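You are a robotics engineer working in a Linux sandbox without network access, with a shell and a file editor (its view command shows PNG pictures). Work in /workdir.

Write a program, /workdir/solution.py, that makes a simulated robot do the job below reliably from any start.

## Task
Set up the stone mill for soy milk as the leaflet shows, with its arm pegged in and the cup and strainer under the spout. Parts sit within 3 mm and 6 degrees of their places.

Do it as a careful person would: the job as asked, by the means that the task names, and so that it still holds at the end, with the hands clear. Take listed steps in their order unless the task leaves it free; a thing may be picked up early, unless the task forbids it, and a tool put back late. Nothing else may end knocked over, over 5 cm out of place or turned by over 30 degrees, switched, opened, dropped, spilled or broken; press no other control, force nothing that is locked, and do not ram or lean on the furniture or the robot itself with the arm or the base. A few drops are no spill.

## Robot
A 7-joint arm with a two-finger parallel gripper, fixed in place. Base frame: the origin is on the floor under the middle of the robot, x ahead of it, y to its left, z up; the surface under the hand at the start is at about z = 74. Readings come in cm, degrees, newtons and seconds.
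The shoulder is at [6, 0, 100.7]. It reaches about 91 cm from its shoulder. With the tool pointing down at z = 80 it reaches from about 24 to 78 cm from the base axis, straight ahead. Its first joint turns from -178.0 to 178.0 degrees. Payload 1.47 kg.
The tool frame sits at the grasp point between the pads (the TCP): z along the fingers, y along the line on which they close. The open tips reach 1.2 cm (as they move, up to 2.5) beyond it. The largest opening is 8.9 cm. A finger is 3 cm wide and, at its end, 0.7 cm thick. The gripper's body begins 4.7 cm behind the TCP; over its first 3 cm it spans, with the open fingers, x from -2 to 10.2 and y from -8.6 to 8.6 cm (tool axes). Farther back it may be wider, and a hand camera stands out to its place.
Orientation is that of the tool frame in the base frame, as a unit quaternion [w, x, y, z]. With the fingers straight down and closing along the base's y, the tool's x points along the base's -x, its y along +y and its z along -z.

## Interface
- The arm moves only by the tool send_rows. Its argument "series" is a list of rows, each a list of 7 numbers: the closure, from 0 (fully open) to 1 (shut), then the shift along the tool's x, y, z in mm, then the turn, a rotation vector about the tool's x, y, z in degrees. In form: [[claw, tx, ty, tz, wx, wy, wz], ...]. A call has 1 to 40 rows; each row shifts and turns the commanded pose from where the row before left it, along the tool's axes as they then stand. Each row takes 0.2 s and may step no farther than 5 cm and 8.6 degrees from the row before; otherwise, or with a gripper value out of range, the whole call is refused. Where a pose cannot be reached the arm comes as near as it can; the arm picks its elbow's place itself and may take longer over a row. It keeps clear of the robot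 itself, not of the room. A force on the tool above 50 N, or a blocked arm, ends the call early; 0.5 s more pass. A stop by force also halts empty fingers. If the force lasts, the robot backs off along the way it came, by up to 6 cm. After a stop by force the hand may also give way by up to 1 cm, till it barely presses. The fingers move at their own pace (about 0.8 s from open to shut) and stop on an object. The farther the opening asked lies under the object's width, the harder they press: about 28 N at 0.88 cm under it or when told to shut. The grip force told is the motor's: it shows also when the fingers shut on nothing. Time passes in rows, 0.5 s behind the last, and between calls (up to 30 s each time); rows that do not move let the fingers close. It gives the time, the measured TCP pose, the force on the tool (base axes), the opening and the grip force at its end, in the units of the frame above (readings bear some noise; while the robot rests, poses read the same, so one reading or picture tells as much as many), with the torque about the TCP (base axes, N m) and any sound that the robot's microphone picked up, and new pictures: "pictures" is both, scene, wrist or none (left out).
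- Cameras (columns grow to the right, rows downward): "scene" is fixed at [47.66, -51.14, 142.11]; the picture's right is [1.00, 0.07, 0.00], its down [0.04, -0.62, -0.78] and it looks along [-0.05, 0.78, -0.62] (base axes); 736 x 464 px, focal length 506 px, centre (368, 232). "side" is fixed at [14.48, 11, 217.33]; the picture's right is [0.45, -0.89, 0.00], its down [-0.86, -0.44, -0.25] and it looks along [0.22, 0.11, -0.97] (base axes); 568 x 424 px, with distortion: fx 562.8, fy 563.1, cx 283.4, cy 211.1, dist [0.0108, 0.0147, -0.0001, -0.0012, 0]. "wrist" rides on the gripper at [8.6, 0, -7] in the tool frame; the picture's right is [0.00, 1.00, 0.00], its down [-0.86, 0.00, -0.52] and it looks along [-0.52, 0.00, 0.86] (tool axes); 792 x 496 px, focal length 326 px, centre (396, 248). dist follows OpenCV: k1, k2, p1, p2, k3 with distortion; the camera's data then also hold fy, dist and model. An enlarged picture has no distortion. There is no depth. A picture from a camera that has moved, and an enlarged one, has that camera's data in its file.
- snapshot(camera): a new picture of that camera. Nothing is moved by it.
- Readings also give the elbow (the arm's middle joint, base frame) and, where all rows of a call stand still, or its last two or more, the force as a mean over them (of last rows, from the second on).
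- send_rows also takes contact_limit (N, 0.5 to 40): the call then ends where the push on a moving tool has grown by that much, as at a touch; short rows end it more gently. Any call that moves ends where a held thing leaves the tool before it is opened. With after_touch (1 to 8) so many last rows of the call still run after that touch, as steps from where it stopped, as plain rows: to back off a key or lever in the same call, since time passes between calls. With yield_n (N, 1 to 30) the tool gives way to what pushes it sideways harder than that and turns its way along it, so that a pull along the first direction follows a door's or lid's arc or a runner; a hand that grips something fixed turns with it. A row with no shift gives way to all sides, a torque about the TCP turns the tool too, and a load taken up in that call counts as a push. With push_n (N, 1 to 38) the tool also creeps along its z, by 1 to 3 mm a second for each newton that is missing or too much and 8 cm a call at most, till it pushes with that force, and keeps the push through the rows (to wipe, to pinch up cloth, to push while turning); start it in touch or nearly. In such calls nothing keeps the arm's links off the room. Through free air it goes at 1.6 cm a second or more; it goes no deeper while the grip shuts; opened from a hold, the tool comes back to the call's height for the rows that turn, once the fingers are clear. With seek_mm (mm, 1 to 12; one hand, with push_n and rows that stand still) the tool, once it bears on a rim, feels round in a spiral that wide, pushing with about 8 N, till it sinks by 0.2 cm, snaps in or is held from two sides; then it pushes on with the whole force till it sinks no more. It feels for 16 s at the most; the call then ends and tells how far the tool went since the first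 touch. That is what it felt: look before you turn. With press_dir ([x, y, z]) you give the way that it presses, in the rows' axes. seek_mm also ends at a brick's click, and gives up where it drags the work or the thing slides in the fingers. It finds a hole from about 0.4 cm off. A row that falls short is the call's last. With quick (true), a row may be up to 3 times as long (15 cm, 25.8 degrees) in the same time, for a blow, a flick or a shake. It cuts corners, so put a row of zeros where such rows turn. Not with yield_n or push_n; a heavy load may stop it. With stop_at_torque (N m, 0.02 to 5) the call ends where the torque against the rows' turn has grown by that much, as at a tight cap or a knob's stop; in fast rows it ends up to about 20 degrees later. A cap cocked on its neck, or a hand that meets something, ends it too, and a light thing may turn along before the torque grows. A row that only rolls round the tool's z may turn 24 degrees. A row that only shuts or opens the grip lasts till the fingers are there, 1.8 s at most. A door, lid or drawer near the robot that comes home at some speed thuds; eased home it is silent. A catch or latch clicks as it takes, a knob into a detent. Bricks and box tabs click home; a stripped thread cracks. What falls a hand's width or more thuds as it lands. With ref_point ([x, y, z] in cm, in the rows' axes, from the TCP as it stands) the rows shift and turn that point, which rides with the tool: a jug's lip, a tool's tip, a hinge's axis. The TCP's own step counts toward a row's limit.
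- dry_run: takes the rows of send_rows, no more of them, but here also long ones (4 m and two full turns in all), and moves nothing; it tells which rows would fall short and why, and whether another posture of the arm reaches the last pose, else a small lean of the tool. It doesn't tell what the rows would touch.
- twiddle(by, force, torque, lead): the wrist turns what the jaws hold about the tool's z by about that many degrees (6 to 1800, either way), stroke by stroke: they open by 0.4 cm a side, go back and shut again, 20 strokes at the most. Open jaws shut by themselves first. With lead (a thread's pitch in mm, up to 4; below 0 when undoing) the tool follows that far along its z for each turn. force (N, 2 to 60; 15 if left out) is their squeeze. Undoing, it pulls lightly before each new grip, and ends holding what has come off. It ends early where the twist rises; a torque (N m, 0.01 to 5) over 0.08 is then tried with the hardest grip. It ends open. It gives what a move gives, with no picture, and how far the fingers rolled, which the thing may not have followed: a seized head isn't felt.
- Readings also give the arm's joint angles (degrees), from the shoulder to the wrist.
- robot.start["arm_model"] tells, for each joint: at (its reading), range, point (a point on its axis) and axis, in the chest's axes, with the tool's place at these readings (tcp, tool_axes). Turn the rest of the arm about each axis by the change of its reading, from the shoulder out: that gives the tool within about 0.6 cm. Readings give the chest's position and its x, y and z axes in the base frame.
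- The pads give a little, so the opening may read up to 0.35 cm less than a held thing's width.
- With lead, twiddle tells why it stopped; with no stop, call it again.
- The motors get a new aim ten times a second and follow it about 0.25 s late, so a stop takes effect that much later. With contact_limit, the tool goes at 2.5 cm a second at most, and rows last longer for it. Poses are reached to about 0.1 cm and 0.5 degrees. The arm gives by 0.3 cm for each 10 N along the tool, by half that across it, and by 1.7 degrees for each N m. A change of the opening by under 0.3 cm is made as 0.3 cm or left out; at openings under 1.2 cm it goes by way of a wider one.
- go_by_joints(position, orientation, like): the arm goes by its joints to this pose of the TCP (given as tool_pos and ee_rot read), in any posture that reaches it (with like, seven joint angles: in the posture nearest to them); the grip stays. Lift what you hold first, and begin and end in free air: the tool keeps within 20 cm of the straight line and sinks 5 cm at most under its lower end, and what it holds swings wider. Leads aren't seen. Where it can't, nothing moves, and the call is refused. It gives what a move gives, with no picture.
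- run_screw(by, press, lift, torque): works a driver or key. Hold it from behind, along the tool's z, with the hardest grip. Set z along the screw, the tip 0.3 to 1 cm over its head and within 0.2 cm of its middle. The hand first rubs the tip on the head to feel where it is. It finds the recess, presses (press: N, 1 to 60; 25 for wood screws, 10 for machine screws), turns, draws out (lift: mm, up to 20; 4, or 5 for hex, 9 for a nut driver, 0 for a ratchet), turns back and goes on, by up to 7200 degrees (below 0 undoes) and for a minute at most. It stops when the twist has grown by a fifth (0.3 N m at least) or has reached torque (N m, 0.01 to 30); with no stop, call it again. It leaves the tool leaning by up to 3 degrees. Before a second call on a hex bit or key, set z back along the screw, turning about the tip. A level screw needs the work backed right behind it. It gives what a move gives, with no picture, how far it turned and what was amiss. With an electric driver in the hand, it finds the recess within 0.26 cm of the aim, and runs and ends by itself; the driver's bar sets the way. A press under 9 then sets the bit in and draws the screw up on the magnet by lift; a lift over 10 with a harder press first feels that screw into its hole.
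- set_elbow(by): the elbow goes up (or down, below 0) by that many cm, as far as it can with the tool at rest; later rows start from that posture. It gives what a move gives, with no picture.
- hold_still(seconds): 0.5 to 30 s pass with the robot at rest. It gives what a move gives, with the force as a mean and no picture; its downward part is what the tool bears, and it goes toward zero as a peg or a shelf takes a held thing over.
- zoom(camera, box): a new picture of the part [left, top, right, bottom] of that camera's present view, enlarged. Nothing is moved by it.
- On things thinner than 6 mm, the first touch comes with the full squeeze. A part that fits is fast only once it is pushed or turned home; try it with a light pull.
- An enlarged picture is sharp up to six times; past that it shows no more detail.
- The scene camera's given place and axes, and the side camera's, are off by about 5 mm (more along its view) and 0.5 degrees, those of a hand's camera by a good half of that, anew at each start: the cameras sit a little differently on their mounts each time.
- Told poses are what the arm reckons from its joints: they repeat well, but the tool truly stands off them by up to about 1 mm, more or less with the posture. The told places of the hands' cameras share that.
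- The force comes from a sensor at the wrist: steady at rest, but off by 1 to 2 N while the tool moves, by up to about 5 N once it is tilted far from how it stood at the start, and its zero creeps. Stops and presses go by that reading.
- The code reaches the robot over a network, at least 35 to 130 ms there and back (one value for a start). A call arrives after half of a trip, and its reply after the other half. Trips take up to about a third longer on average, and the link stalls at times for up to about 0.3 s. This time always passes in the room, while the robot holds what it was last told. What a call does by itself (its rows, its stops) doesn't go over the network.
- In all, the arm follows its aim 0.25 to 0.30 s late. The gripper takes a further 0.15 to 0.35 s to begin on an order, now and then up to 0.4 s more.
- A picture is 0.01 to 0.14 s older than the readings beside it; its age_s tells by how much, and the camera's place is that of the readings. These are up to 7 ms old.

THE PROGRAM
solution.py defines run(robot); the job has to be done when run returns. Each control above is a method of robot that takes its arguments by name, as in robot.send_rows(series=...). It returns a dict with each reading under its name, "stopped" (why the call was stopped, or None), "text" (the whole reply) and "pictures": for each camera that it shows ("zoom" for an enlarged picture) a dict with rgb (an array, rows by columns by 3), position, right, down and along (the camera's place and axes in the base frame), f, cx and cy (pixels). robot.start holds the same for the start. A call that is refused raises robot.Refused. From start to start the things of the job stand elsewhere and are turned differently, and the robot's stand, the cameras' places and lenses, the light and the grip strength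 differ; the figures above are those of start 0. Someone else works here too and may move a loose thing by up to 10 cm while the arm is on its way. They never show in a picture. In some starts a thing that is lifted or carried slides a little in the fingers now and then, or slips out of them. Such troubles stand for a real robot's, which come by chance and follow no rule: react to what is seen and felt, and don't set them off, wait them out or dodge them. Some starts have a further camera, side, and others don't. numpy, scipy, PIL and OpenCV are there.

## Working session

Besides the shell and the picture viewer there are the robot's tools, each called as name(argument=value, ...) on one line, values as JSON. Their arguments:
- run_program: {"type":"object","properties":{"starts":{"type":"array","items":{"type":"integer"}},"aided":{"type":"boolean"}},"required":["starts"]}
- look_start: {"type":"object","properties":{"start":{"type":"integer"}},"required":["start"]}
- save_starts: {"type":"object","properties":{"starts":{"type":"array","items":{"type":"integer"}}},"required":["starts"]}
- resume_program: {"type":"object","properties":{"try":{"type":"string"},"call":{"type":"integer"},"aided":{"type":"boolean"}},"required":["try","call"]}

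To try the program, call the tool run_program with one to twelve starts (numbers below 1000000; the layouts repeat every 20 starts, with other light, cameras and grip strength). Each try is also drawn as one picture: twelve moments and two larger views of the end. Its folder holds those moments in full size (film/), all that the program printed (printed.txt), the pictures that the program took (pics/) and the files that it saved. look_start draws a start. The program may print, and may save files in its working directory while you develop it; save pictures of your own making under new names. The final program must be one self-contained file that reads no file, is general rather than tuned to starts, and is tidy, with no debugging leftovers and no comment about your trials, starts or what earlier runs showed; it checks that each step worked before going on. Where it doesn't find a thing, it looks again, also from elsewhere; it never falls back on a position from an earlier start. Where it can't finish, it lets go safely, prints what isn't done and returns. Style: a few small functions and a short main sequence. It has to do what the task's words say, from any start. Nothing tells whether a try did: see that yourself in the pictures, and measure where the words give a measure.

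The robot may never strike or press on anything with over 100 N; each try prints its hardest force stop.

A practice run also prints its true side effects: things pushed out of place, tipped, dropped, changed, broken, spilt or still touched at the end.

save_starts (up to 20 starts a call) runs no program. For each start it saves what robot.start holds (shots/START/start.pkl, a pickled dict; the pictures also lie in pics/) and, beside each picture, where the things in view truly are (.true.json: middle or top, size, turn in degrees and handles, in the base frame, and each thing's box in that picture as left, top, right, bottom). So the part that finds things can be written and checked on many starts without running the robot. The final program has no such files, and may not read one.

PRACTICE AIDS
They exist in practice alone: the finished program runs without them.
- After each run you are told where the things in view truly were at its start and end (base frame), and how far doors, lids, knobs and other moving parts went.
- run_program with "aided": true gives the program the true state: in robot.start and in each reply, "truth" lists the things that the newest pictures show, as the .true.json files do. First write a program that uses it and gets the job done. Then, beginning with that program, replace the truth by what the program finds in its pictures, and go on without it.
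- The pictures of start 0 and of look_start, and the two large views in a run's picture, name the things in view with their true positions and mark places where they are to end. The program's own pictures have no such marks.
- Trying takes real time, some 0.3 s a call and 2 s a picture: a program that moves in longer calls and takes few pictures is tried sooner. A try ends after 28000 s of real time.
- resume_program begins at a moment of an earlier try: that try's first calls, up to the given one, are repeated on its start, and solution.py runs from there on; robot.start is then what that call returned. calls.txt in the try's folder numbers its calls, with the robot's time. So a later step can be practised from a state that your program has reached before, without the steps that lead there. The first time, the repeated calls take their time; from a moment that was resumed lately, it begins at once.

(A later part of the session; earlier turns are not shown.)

View /tmp/m.png

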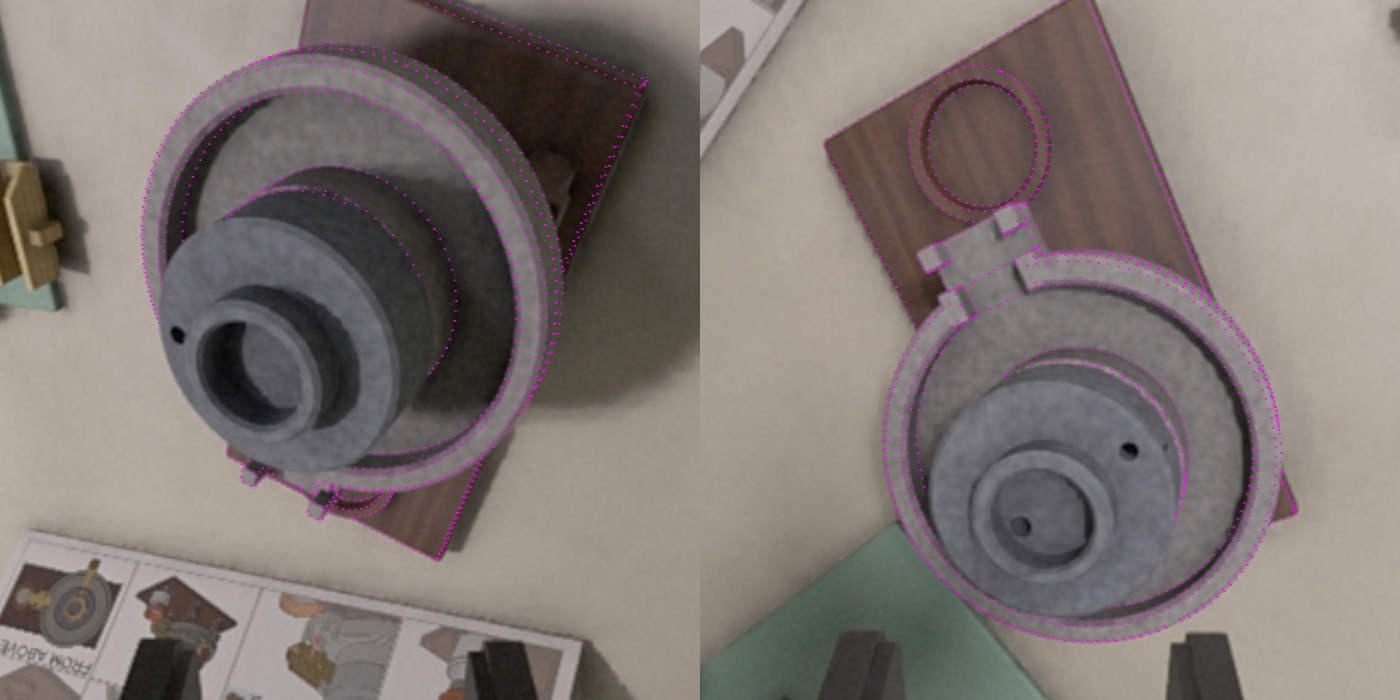

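```bash
cd /workdir; wc -l src/*.py; cat src/a_geometry.py src/b_models.py
```

```text
  269 src/a_geometry.py
  152 src/b_models.py
  148 src/c_vision.py
  227 src/d_search.py
   65 src/e_arm.py
  134 src/f_plan.py
  138 src/g_rig.py
  196 src/h_look.py
  259 src/i_work.py
 1588 total
"""Sets up the stone mill as its leaflet shows. Lengths are in cm, poses are 4 x 4 matrices."""
from collections import namedtuple
from contextlib import suppress
from functools import lru_cache
from itertools import product

import cv2
import numpy as np
from scipy.ndimage import gaussian_filter1d
from scipy.spatial.transform import Rotation

X, Y, Z = np.eye(3)
GRAZE = 0.07


# ---------------------------------------------------------------- geometry

def unit(v):
    v = np.asarray(v, float)
    return v / (np.linalg.norm(v, axis=-1, keepdims=True) + 1e-12)


def pose(position=(0, 0, 0), rotation=np.eye(3)):
    T = np.eye(4)
    T[:3, :3], T[:3, 3] = rotation, position
    return T


def shift(x=0.0, y=0.0, z=0.0):
    return pose((x, y, z))


def turn(axis, degrees):
    return pose(rotation=Rotation.from_rotvec(unit(axis) * np.radians(degrees)).as_matrix())


def inverse(T):
    return pose(-T[:3, :3].T @ T[:3, 3], T[:3, :3].T)


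def apply(T, points):
    """Moves points by a pose, or by each of many."""
    return np.asarray(points, float) @ T[..., :3, :3].swapaxes(-1, -2) + (T[:3, 3] if T.ndim == 2 else T[:, None, :3, 3])


def small_move(step):
    return pose(step[:3], Rotation.from_rotvec(step[3:]).as_matrix())


def as_step(T):
    return np.r_[T[:3, 3], Rotation.from_matrix(T[:3, :3]).as_rotvec()]


def angle(a, b):
    return np.degrees(np.arccos(np.clip(unit(a) @ unit(b), -1, 1)))


def heading_of(v):
    return np.degrees(np.arctan2(v[1], v[0]))


def align(a, b):
    """The least turn that takes direction a to direction b."""
    axis = np.cross(a, b)
    if np.linalg.norm(axis) < 1e-9:
        axis = np.cross(a, (0.3, 0.5, 0.8))
    return turn(axis, angle(a, b))


def spread(a, b, step):
    """Evenly spaced points between a and b, ends left out."""
    a, b = np.asarray(a, float), np.asarray(b, float)
    n = max(1, round(np.linalg.norm(b - a) / step))
    return a + np.multiply.outer((np.arange(n) + 0.5) / n, b - a)


def line(a, b, step):
    """Points of a straight edge, each with its tangent."""
    points = spread(a, b, step)
    return np.c_[points, np.tile(unit(np.subtract(b, a)), (len(points), 1))]


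def circle(radius, z, step, x=0.0, y=0.0):
    """Points of a level round edge, each with its tangent."""
    t = spread([0], [2 * np.pi], min(step / radius, 0.3))[:, 0]
    c, s = np.cos(t), np.sin(t)
    return np.c_[x + radius * c, y + radius * s, z + 0 * t, -s, c, 0 * t]


def moved(T, samples):
    """Moves points that each carry a direction."""
    return np.c_[apply(T, samples[:, :3]), samples[:, 3:] @ T[:3, :3].T]


def polygon_distance(corners, points, sides=slice(None)):
    """Signed distance of 2D points from a polygon, measured to the given sides."""
    along = np.roll(corners, -1, 0) - corners
    dx, dy = points[:, :1] - corners[:, 0], points[:, 1:2] - corners[:, 1]
    t = np.clip((dx * along[:, 0] + dy * along[:, 1]) / (along ** 2).sum(1), 0, 1)
    gap = np.sqrt(((dx - t * along[:, 0]) ** 2 + (dy - t * along[:, 1]) ** 2)[:, sides].min(1))
    crossings = ((dy >= 0) != (dy >= along[:, 1])) & ((dx * along[:, 1] < dy * along[:, 0]) == (along[:, 1] > 0))
    return np.where(crossings.sum(1) % 2, -gap, gap)


class Lathe:
    """A solid of revolution about z, from its anticlockwise (radius, height) outline.

    With gap, a slot of that half width is cut out of it along +x."""

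    def __init__(self, outline, colour=None, frame=np.eye(4), gap=-np.inf):
        self.corners, self.colour, self.frame, self.gap = np.array(outline, float), colour, frame, gap
        ends = np.roll(self.corners, -1, 0)
        self.real = self.corners[:, 0] + ends[:, 0] > 0
        self.starts, self.ends = self.corners[self.real], ends[self.real]

    def in_gap(self, x, y):
        return np.minimum(self.gap - abs(y), x)

    def uncut(self, samples):
        samples = np.vstack([np.zeros((0, 6)), *samples])
        return samples[self.in_gap(*samples.T[:2]) < 0]

    def distance(self, p):
        whole = polygon_distance(self.corners, np.c_[np.hypot(p[:, 0], p[:, 1]), p[:, 2]], self.real)
        return np.maximum(whole, self.in_gap(*p.T[:2]))

    def crossed(self, p, rays):
        """Which rays, leaving the points p, pass through a face."""
        (r0, z0), (dr, dz) = self.starts.T, (self.ends - self.starts).T
        climb = np.where(abs(rays[:, 2:]) < 1e-4, 1e-4, rays[:, 2:])
        t0, dt = (z0 - p[:, 2:]) / climb, dz / climb
        x0, y0, dx, dy = p[:, :1] + rays[:, :1] * t0, p[:, 1:2] + rays[:, 1:2] * t0, rays[:, :1] * dt, rays[:, 1:2] * dt
        a, b, c = dx * dx + dy * dy - dr * dr, x0 * dx + y0 * dy - r0 * dr, x0 * x0 + y0 * y0 - r0 * r0
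        with np.errstate(invalid="ignore", divide="ignore"):
            s = (np.multiply.outer((1, -1), np.sqrt(b * b - a * c)) - b) / a
            hit = (abs(s - 0.5) <= 0.5) & (t0 + s * dt > GRAZE) & (self.in_gap(x0 + s * dx, y0 + s * dy) < 0)
        return hit.any((0, 2))

    def surface(self, step):
        rings = []
        for a, b in zip(self.starts, self.ends):
            dr, dz = unit(b - a)
            for r, z in spread(a, b, step):
                ring = circle(r, z, step)
                rings.append(np.c_[ring[:, :3], dz * ring[:, 4], -dz * ring[:, 3], 0 * ring[:, 5] - dr])
        return self.uncut(rings)

    def creases(self, step):
        c = self.corners
        bends = (unit(c - np.roll(c, 1, 0)) * unit(np.roll(c, -1, 0) - c)).sum(1)
        return self.uncut(circle(r, z, step) for (r, z), bend in zip(c, bends) if r > 0 and bend < 0.9)

    def flanks(self, step, eye):
        """The lines along which the round faces turn away from the eye."""
        found = []
        for (r0, z0), (r1, z1) in zip(self.starts, self.ends):
            if z1 - z0 > 0.25:
                cosine = (r0 + (eye[2] - z0) * (r1 - r0) / (z1 - z0)) / (np.hypot(*eye[:2]) + 1e-9)
                for side in (1, -1) if abs(cosine) < 1 else ():
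                    t = np.arctan2(eye[1], eye[0]) + side * np.arccos(cosine)
                    out = np.array([np.cos(t), np.sin(t), 0])
                    found.append(line(r0 * out + z0 * Z, r1 * out + z1 * Z, step))
        return self.uncut(found)


class Prism:
    """An anticlockwise (x, y) outline drawn out between two heights."""

    def __init__(self, outline, low, high, colour=None, frame=np.eye(4)):
        self.corners, self.colour, self.frame = np.array(outline, float), colour, frame
        self.low, self.high = low, high
        self.starts, self.ends = self.corners, np.roll(self.corners, -1, 0)

    def distance(self, p):
        flat, tall = polygon_distance(self.corners, p), np.maximum(self.low - p[:, 2], p[:, 2] - self.high)
        return np.minimum(np.maximum(flat, tall), 0) + np.hypot(np.maximum(flat, 0), np.maximum(tall, 0))

    def crossed(self, p, rays):
        """Which rays, leaving the points p, pass through a face."""
        (x0, y0), (dx, dy) = self.starts.T, (self.ends - self.starts).T
        x, y, slant = x0 - p[:, :1], y0 - p[:, 1:2], rays[:, :1] * dy - rays[:, 1:2] * dx + 1e-12
        t, s = (x * dy - y * dx) / slant, (x * rays[:, 1:2] - y * rays[:, :1]) / slant
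        z = p[:, 2:] + t * rays[:, 2:]
        hit = ((t > GRAZE) & (abs(s - 0.5) <= 0.5) & (self.low < z) & (z < self.high)).any(1)
        for z in self.low, self.high:
            t = (z - p[:, 2]) / (rays[:, 2] + 1e-12)
            hit |= (t > GRAZE) & (polygon_distance(self.corners, p + t[:, None] * rays) < 0)
        return hit

    def surface(self, step):
        found = []
        for a, b in zip(self.starts, self.ends):
            dx, dy = unit(b - a)
            found += [(*p, z, dy, -dx, 0) for p in spread(a, b, step) for z, in spread([self.low], [self.high], step)]
        low, high = self.corners.min(0), self.corners.max(0)
        grid = np.array([(x, y) for x, in spread(low[:1], high[:1], step) for y, in spread(low[1:], high[1:], step)])
        for p in grid[polygon_distance(self.corners, grid) < 0]:
            found += [(*p, self.low, 0, 0, -1), (*p, self.high, 0, 0, 1)]
        return np.array(found)

    def creases(self, step):
        level = [line((*a, z), (*b, z), step) for a, b in zip(self.starts, self.ends) for z in (self.low, self.high)]
        return np.vstack(level + [line((*a, self.low), (*a, self.high), step) for a in self.corners])

    def flanks(self, step, eye):
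        return np.zeros((0, 6))


def block(x0, x1, y0, y1, z0, z1, colour=None):
    y0, y1 = sorted((y0, y1))
    return Prism([(x0, y0), (x1, y0), (x1, y1), (x0, y1)], z0, z1, colour)


class Shape:
    """Solids joined rigidly, with marks (holes, stripes) that show as edges on them."""

    def __init__(self, solids, marks=(), step=0.25):
        self.solids, self.step = [(solid, inverse(solid.frame)) for solid in solids], step
        self.creases = np.vstack([moved(solid.frame, solid.creases(step)) for solid in solids] + list(marks))
        skins = [moved(solid.frame, solid.surface(step)) for solid in solids]
        self.skin = np.vstack(skins)
        self.colours = list(dict.fromkeys(solid.colour for solid in solids))
        self.paint = np.repeat([self.colours.index(solid.colour) for solid in solids], [len(skin) for skin in skins])
        self.centre = (self.creases[:, :3].min(0) + self.creases[:, :3].max(0)) / 2
        self.radius = np.linalg.norm(self.creases[:, :3] - self.centre, axis=1).max()

    def distance(self, points):
        return np.min([solid.distance(apply(back, points)) for solid, back in self.solids], 0)

    def edges(self, eye):
        flanks = [moved(solid.frame, solid.flanks(self.step, apply(back, eye))) for solid, back in self.solids]
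        return np.vstack([self.creases] + flanks)

    def hides(self, points, eye):
        """Which points have this shape between them and the eye."""
        rays, hidden = unit(eye - points), np.zeros(len(points), bool)
        near = np.linalg.norm(np.cross(self.centre - points, rays), axis=1) < self.radius
        for solid, back in self.solids if near.any() else ():
            hidden[near] |= solid.crossed(apply(back, points[near]), rays[near] @ back[:3, :3].T)
        return hidden


class Body:
    """A shape at a pose."""

    def __init__(self, shape, T):
        self.shape, self.pose, self.back = shape, T, inverse(T)
        self.centre = apply(T, shape.centre)

    def distance(self, points, limit=3.0):
        """How far the points are from the body, exact up to the limit."""
        gaps = np.full(len(points), limit)
        near = np.linalg.norm(points - self.centre, axis=1) < self.shape.radius + limit
        if near.any():
            gaps[near] = np.minimum(self.shape.distance(apply(self.back, points[near])), limit)
        return gaps

    def hides(self, points, eye):
        return self.shape.hides(apply(self.back, points), apply(self.back, eye))

    def edges(self, eye):
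        return moved(self.pose, self.shape.edges(apply(self.back, eye)))

    def skin(self):
        return moved(self.pose, self.shape.skin)

    def turned(self, rotation):
        """The body turned about its middle, in the base's axes."""
        return Body(self.shape, pose(self.centre) @ rotation @ pose(-self.centre) @ self.pose)


# ---------------------------------------------------------------- the things of the job

TABLE, TABLE_SIZE, TALLEST, OPENING = 74.0, (124, 80), 101.0, 8.87
ON_EDGE = turn(X, 90)
MOUNT = pose((8.6, 0, -7), np.array([(0, 1, 0), (-0.8554, 0, -0.518), (-0.518, 0, 0.8554)]).T)

# Log of red and of blue over green, against the table top: the two means, their spreads and their correlation.
COLOURS = {
    "table": (0, 0, 0.014, 0.021, -0.17),
    "mat": (-0.228, -0.006, 0.022, 0.022, 0.5),
    "rosewood": (0.169, -0.015, 0.043, 0.05, -0.76),
    "granite": (-0.019, 0.07, 0.012, 0.018, -0.17),
    "slate": (-0.07, 0.15, 0.016, 0.022, 0.16),
    "red": (0.361, -0.149, 0.076, 0.053, -0.53),
    "beech": (0.157, -0.191, 0.045, 0.06, -0.7),
    "china": (-0.055, 0.089, 0.033, 0.033, 0.66),
    "bamboo": (0.103, -0.26, 0.036, 0.092, -0.6),
    "mesh": (0.012, 0.071, 0.065, 0.043, -0.8),
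    "orange": (0.456, -0.312, 0.108, 0.137, -0.85),
    "brass": (0.157, -0.771, 0.074, 0.152, -0.6),
}


def basin_shape():
    bowl = [(0, 7.7), (8.1, 7.7), (8.5, 8.1), (8.5, 9), (4.7, 9), (4.7, 11.7), (4.6, 11.8), (0.73, 11.8),
            (0.65, 11.72), (0.65, 10.3), (0, 10.3)]
    rim = [(7.4, 9), (8.5, 9), (8.5, 10.3), (8.3, 10.5), (7.6, 10.5), (7.4, 10.3)]
    ring = [(2.6, 1.6), (3.3, 1.6), (3.3, 2.3), (2.8, 2.3)]
    posts = [block(a, b, side * 1.4, side * 2.14, 9, 10.43, "granite")
             for a, b in ((7.21, 8.54), (9.56, 10.39)) for side in (1, -1)]
    return Shape([Lathe(bowl, "granite"), Lathe(rim, "granite", gap=1.4), Lathe(ring, "rosewood", shift(13.8)),
                  block(7.21, 10.39, -2.14, 2.14, 7.7, 9, "granite"), *posts,
                  block(-8.72, 17.42, -6.97, 6.97, 0, 1.6, "rosewood")], step=0.4)


def stone_shape():
    outline = [(0, 0), (4.5, 0), (4.7, 0.2), (4.7, 3.4), (4.5, 3.6), (2.6, 3.6), (2.6, 4.98), (2.48, 5.1),
               (1.95, 5.1), (1.95, 3.55), (0, 3.55)]
    mouth = [line((4.6, y, 1.39), (4.6, y, 2.78), 0.1) for y in (-0.955, 0.955)]
    for z in 1.39, 2.78:
        rim = circle(4.7, z, 0.1)
        mouth.append(rim[rim[:, 0] > 4.6])
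    holes = [circle(0.36, 3.6, 0.08, 3.75), circle(0.445, 3.55, 0.1, -1.13)]
    return Shape([Lathe(outline, "slate")], mouth + holes)


def arm_shape():
    half = [(0, 0.7), (0.3, 0.9), (6, 0.9), (7, 1.3), (9, 1.3), (9.6, 0.7)]
    holes = [circle(r, z, 0.1, x) for x, r in ((1.9, 0.39), (8.2, 0.55)) for z in (-0.655, 0.655)]
    return Shape([Prism([(x, -y) for x, y in half] + half[::-1], -0.655, 0.655, "beech")], holes, 0.15)


def spout_shape():
    wall = [(-2.75, 0), (3.43, 0), (3.43, 1.04), (2.24, 2.45), (-2.75, 2.45)]
    walls = [Prism(wall, low, low + 0.38, "bamboo", ON_EDGE) for low in (-1.29, 0.91)]
    lugs = [block(-0.39, 0.39, side * 1.29, side * 2.04, 0, 1.7, "bamboo") for side in (1, -1)]
    return Shape(walls + lugs + [block(-2.75, 3.43, -0.91, 0.91, 0, 0.35, "bamboo")], step=0.15)


def rack_shape():
    """The mat that carries three ring holders and two ribs."""
    rings = [Lathe([(hole, 1), (outer, 1), (outer, top), (hole, top)], "mat", shift(x, y))
             for x, y, outer, hole, top in ((-8.57, -5.46, 1.25, 0.65, 2), (5.94, -6.17, 1.2, 0.55, 2.05),
                                            (-8.86, 5.05, 1, 0.35, 2.4))]
    ribs = [block(-4.52, -2.52, y - 0.3, y + 0.3, 1, 1.8, "mat") for y in (-0.5, 4.5)]
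    return Shape([block(-11.5, 11.5, -9.5, 9.5, 0, 1, "mat"), *rings, *ribs], step=0.4)


def leaflet_shape():
    plate = [(0, 0), (0.4, 0), (15.6, 26.3), (15.25, 26.5)]
    return Shape([Prism(plate, -21, 21, "granite", turn(Z, 90) @ ON_EDGE)], step=1)


def tip_reach(width):
    """How far the finger tips stand beyond the TCP."""
    return np.sqrt(5.5 ** 2 - (width / 2 - 0.9) ** 2) - 2.99


@lru_cache(None)
def hand_shape(width):
    half, tip = width / 2, tip_reach(width)
    link = [(1.3, -7.6), (1.3, -10), (5.2, -10), (half + 4.3, tip - 8.4), (half + 4.3, tip - 6.2),
            (half + 1.3, tip - 3.6), (half + 0.2, tip - 4), (half + 0.2, tip - 5)]
    body = [(-3.9, -18), (3.9, -18), (3.9, -11), (2.3, -4.7), (-2.3, -4.7), (-3.9, -11)]
    solids = [Prism(body, -5.2, 5.2, frame=ON_EDGE), block(-5.7, -3.3, -1.7, 1.7, -12.2, -8.2)]
    for side in 1, -1:
        solids += [block(-1.6, 1.6, side * half, side * (half + 0.7), tip - 4, tip),
                   block(-0.75, 0.75, side * (half + 0.7), side * (half + 1.2), tip - 4, tip - 0.8),
                   Prism(link, -1.4, 1.4, frame=turn(Z, 90 * side) @ ON_EDGE)]
    return Shape(solids, step=0.8)


@lru_cache(None)
def hand_points(width):
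    """Points on the ends of the fingers, and on the rest of the hand with its camera."""
    shape = hand_shape(width)
    fine = np.vstack([moved(solid.frame, solid.creases(0.35)) for solid, _ in shape.solids])[:, :3]
    camera = np.vstack([block(8.1, 10.5, -1.2, 1.2, -9.6, -7).creases(1.2), line((3.6, 0, -12), (9, 0, -8.4), 1)])
    coarse = np.vstack([shape.creases, shape.skin[::3], camera])[:, :3]
    ends = tip_reach(width) - 3.5
    return np.vstack([fine[fine[:, 2] > ends], coarse[coarse[:, 2] > ends]]), coarse[coarse[:, 2] <= ends]


def turned_shape(outline, colour, step, marks=()):
    return Shape([Lathe(outline, colour)], marks, step)


SHAPES = {
    "rack": rack_shape(),
    "mat": Shape([block(-11.5, 11.5, -9.5, 9.5, 0, 1, "mat")], step=0.4),
    "leaflet": leaflet_shape(),
    "basin": basin_shape(),
    "stone": stone_shape(),
    "arm": arm_shape(),
    "spout": spout_shape(),
    "pivot": turned_shape([(0, 0), (0.45, 0), (0.6, 0.15), (0.6, 2.65), (0.45, 2.8), (0, 2.8)], "brass", 0.1),
    "peg": turned_shape([(0, 0), (0.16, 0), (0.3, 0.3), (0.3, 2), (0.62, 2), (0.62, 4.3), (0.45, 4.5), (0, 4.5)],
                        "bamboo", 0.1),
    "handle": turned_shape([(0, 0), (0.33, 0), (0.49, 0.18), (0.49, 1.3), (0.92, 1.3), (1.08, 4), (1.08, 6.72),
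                            (0.65, 7.3), (0, 7.3)], "red", 0.12),
    "hopper": turned_shape([(1.4, 0), (1.6, 0), (1.83, 0.18), (1.83, 1.9), (2.9, 3.67), (2.9, 4.93), (2.54, 4.93),
                            (2.54, 3.7), (1.4, 1.9)], "beech", 0.2),
    "cup": turned_shape([(0, 0), (2.35, 0), (2.49, 0.15), (2.9, 5.1), (2.82, 5.2), (2.67, 5.2), (2.2, 0.4), (0, 0.4)],
                        "china", 0.2, [circle(2.83, 4.19, 0.2), circle(2.86, 4.58, 0.2)]),
    "strainer": Shape([Lathe([(2.1, 1.72), (2.47, 1.75), (2.9, 2.2), (2.9, 3.4), (2.55, 3.4)], "orange"),
                       Lathe([(0, 0), (1.95, 0), (2.34, 1.75), (2.1, 1.72), (1.85, 0.18), (0, 0.18)], "mesh")],
                      step=0.2),
}

# In the leaflet's order: what each part sits on, its pose there, how deep it goes in, how far it may be let fall.
Seat = namedtuple("Seat", "on pose depth fall")
SEATS = {
    "pivot": Seat("basin", shift(z=10.25), 1.55, 0.7),
    "stone": Seat("basin", shift(z=11.8) @ turn(Z, -90), 1.3, 0),
    "arm": Seat("stone", shift(1.85, 0, 2.085), 2.85, 0),
    "peg": Seat("stone", shift(3.75, 0, 1.6), 2, 0.5),
    "handle": Seat("arm", shift(8.2, 0, -0.645), 1.3, 0),
    "hopper": Seat("stone", shift(z=3.55), 1.55, 0),
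    "cup": Seat("basin", shift(13.8, 0, 1.6), 0.7, 0),
    "strainer": Seat("cup", shift(z=2.98), 2.2, 0),
    "spout": Seat("basin", shift(9.05, 0, 9), 1.43, 0.3),
}
HOMES = {"rack": ("pivot", "stone", "arm", "peg", "handle"), "mat": ("hopper", "cup", "strainer", "spout")}
COVERS = {"pivot": "stone", "stone": "arm", "cup": "strainer"}
PINS = "pivot", "peg", "handle"
ROUND = *PINS, "hopper", "cup", "strainer"
SPINS = np.array([turn(Z, degrees) for degrees in range(0, 360, 15)])
SYMMETRIES = dict.fromkeys(SEATS, SPINS) | {
    "pivot": np.vstack([SPINS, SPINS @ shift(z=2.8) @ turn(X, 180)]),
    "arm": np.array([np.eye(4), turn(X, 180)]), "stone": SPINS[:1], "spout": SPINS[:1]}
```

```bash
cd /workdir; cat src/c_vision.py
```

```text
# ---------------------------------------------------------------- measuring in pictures

SURE = 0.9
LEVEL, NEAR = (3, 3, 0.02, 0.001, 0.001, 0.1), (0.1, 0.1, 0.1, 0.03, 0.03, 0.03)


class View:
    """A picture with its camera, and the hand if it is the wrist's."""

    def __init__(self, picture, mounting=np.eye(4), width=None, white=(0, 0)):
        axes = Rotation.from_matrix(np.c_[picture["right"], picture["down"], picture["along"]]).as_matrix()
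        self.told = pose(picture["position"], axes)
        self.f, self.centre = picture["f"], np.array([picture["cx"], picture["cy"]]) - 0.5
        self.size = np.array(picture["rgb"].shape[1::-1])
        self.logs = cv2.GaussianBlur(np.log(picture["rgb"].astype(np.float32) + 12), (0, 0), 0.8)
        self.white, self.tool = white, self.told @ inverse(MOUNT)
        self.hand = [] if width is None else [Body(hand_shape(round(width, 1)), self.tool)]
        self.mount(mounting)

    def mount(self, mounting):
        """Corrects the camera's told pose by the way it really sits."""
        self.camera = self.told @ mounting
        self.back, self.eye = inverse(self.camera), self.camera[:3, 3]

    def project(self, points):
        p = apply(self.back, points)
        return self.centre + self.f * p[..., :2] / np.maximum(p[..., 2:], 1e-3)

    def unproject(self, pixels, depth):
        return apply(self.camera, depth * np.c_[(pixels - self.centre) / self.f, np.ones(len(pixels))])

    def chroma(self, pixels):
        logs = sample(self.logs, pixels)
        return logs[..., ::2] - logs[..., 1:2] - self.white

    def scale(self, point):
        """Pixels to a cm at that point."""
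        return self.f / max(apply(self.back, point)[2], 1)

    def shows(self, points, bodies=()):
        """Which points are in the picture and not behind the hand or one of the bodies."""
        seen = (abs(self.project(points) - self.size / 2) < self.size / 2 - 4).all(1)
        for body in [*bodies, *self.hand]:
            seen[seen] = ~body.hides(points[seen], self.eye)
        return seen

    def visible_edges(self, body, others):
        edges = body.edges(self.eye)
        return edges[self.shows(edges[:, :3], [body, *others])]

    def profiles(self, edges, reach):
        """Looks across each model edge, reach pixels either way: its normal, and where and how strong edges are."""
        at = self.project(edges[:, :3])
        along = unit(self.project(edges[:, :3] + 0.01 * edges[:, 3:]) - at)
        across = along[:, ::-1] * (-1, 1)
        steps = np.arange(-reach - 2, reach + 3)
        lines = at[:, None] + across[:, None] * steps[:, None]
        profile = sum(sample(self.logs, lines + k * along[:, None]) for k in (-3, -1.5, 0, 1.5, 3)) / 5
        slope = np.linalg.norm(profile[:, 2:] - profile[:, :-2], axis=2) / 2
        before, here, after = slope[:, :-2], slope[:, 1:-1], slope[:, 2:]
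        strength = here ** 2 / (here ** 2 + 0.04 ** 2) * ((here >= after) & (here > before) & (here > 0.012))
        offsets = steps[2:-2] + np.clip(0.5 * (before - after) / (before - 2 * here + after - 1e-9), -0.5, 0.5)
        return across, offsets, strength

    def match(self, edges, blur):
        """Pairs model edges with the picture's, after a vote on their common shift: normals, offsets and weights."""
        reach = int(3 * blur) + 2
        across, offsets, strength = self.profiles(edges, reach)
        shifts = np.mgrid[-2:2:17j, -2:2:17j].reshape(2, -1)
        shifts = shifts[:, np.hypot(*shifts) <= 2]
        expected = blur * across @ shifts
        smooth = cv2.GaussianBlur(strength, (2 * reach + 1, 1), 0.5 + blur / 6)
        votes = np.take_along_axis(smooth, np.round(expected).astype(int) + reach, 1).sum(0)
        expected = expected[:, [(votes * bell(np.hypot(*shifts), 3)).argmax()]]
        weights = strength * bell(offsets - expected, 0.5 + blur / 2)
        best = np.arange(len(edges)), weights.argmax(1)
        return across, offsets[best], weights[best]


def bell(x, width):
    return np.exp(-0.5 * (x / width) ** 2)


def sample(image, pixels):
    pixels = pixels.astype(np.float32)
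    return cv2.remap(image, pixels[..., 0], pixels[..., 1], cv2.INTER_LINEAR, borderMode=cv2.BORDER_REPLICATE)


def edge_equations(body, view, others, tolerance):
    """A row for each edge point: how it moves with the body (6) and with the camera (6), its miss, its weight."""
    edges = view.visible_edges(body, others)
    if len(edges) < 5:
        return np.zeros((0, 14))
    blur = max(tolerance * view.scale(body.centre), 1)
    across, offsets, weights = view.match(edges, blur)
    points = edges[:, :3]
    pull = np.stack([((view.project(points + 1e-3 * axis) - view.project(points)) * across).sum(1) / 1e-3
                     for axis in (X, Y, Z)], 1)
    R, C = body.pose[:3, :3], view.camera[:3, :3]
    rows = np.c_[pull @ R, np.cross(points - body.pose[:3, 3], pull) @ R,
                 -pull @ C, -np.cross(points - view.eye, pull) @ C, offsets]
    return np.c_[rows / (0.5 + blur / 2), weights]


def robust_step(rows, strayed, doubt):
    """The step that explains most of the misses, held back by how far the unknowns have strayed already."""
    A, misses, weights = rows[:, :len(doubt)], rows[:, 12], 0.1 * rows[:, 13]
    trust, firm = weights, 1 / np.square(doubt)
    for _ in range(5):
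        step = np.linalg.solve(A.T * trust @ A + np.diag(firm), A.T * trust @ misses - firm * strayed)
        trust = weights / (1 + (misses - A @ step) ** 2) ** 2
    return step


def fit(body, views, others, tolerances, doubt=(1, 1, 1, 0.3, 0.3, 0.3)):
    """Moves a body onto its edges in the views; doubt is how far (cm, radians) it may be from where it was put."""
    first = body
    for tolerance in tolerances:
        rows = np.vstack([edge_equations(body, view, others, tolerance) for view in views])
        body = Body(body.shape, body.pose @ small_move(robust_step(rows, as_step(first.back @ body.pose), doubt)))
    return body


def calibrate(basin, views, others):
    """Fits the level basin together with the way that the wrist camera sits on its mount."""
    first, mounting = basin, np.eye(4)
    doubt = (9, 9, 0.03, 1e-3, 1e-3, 9, 0.4, 0.4, 0.4, 0.01, 0.01, 0.01)
    for tolerance in np.geomspace(0.6, 0.04, 14):
        rows = np.vstack([edge_equations(basin, view, others, tolerance) for view in views])
        step = robust_step(rows, np.r_[as_step(first.back @ basin.pose), as_step(mounting)], doubt)
        basin, mounting = Body(basin.shape, basin.pose @ small_move(step[:6])), mounting @ small_move(step[6:])
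        for view in views:
            view.mount(mounting)
    return basin, mounting


def edge_support(body, views, others, tolerance=0.04, power=0.5):
    """How well the views bear out the body's edges, counted up by a power of the share of them that shows."""
    support, usual = [0.0], 0.6 * len(views) * len(body.shape.creases)
    for view in views:
        edges = view.visible_edges(body, others)
        if len(edges):
            blur = max(tolerance * view.scale(body.centre), 0.8)
            _, offsets, strength = view.profiles(edges, int(2 * blur) + 1)
            support += list((strength * bell(offsets, blur)).max(1))
    return np.mean(support) * (len(support) / usual) ** power
```

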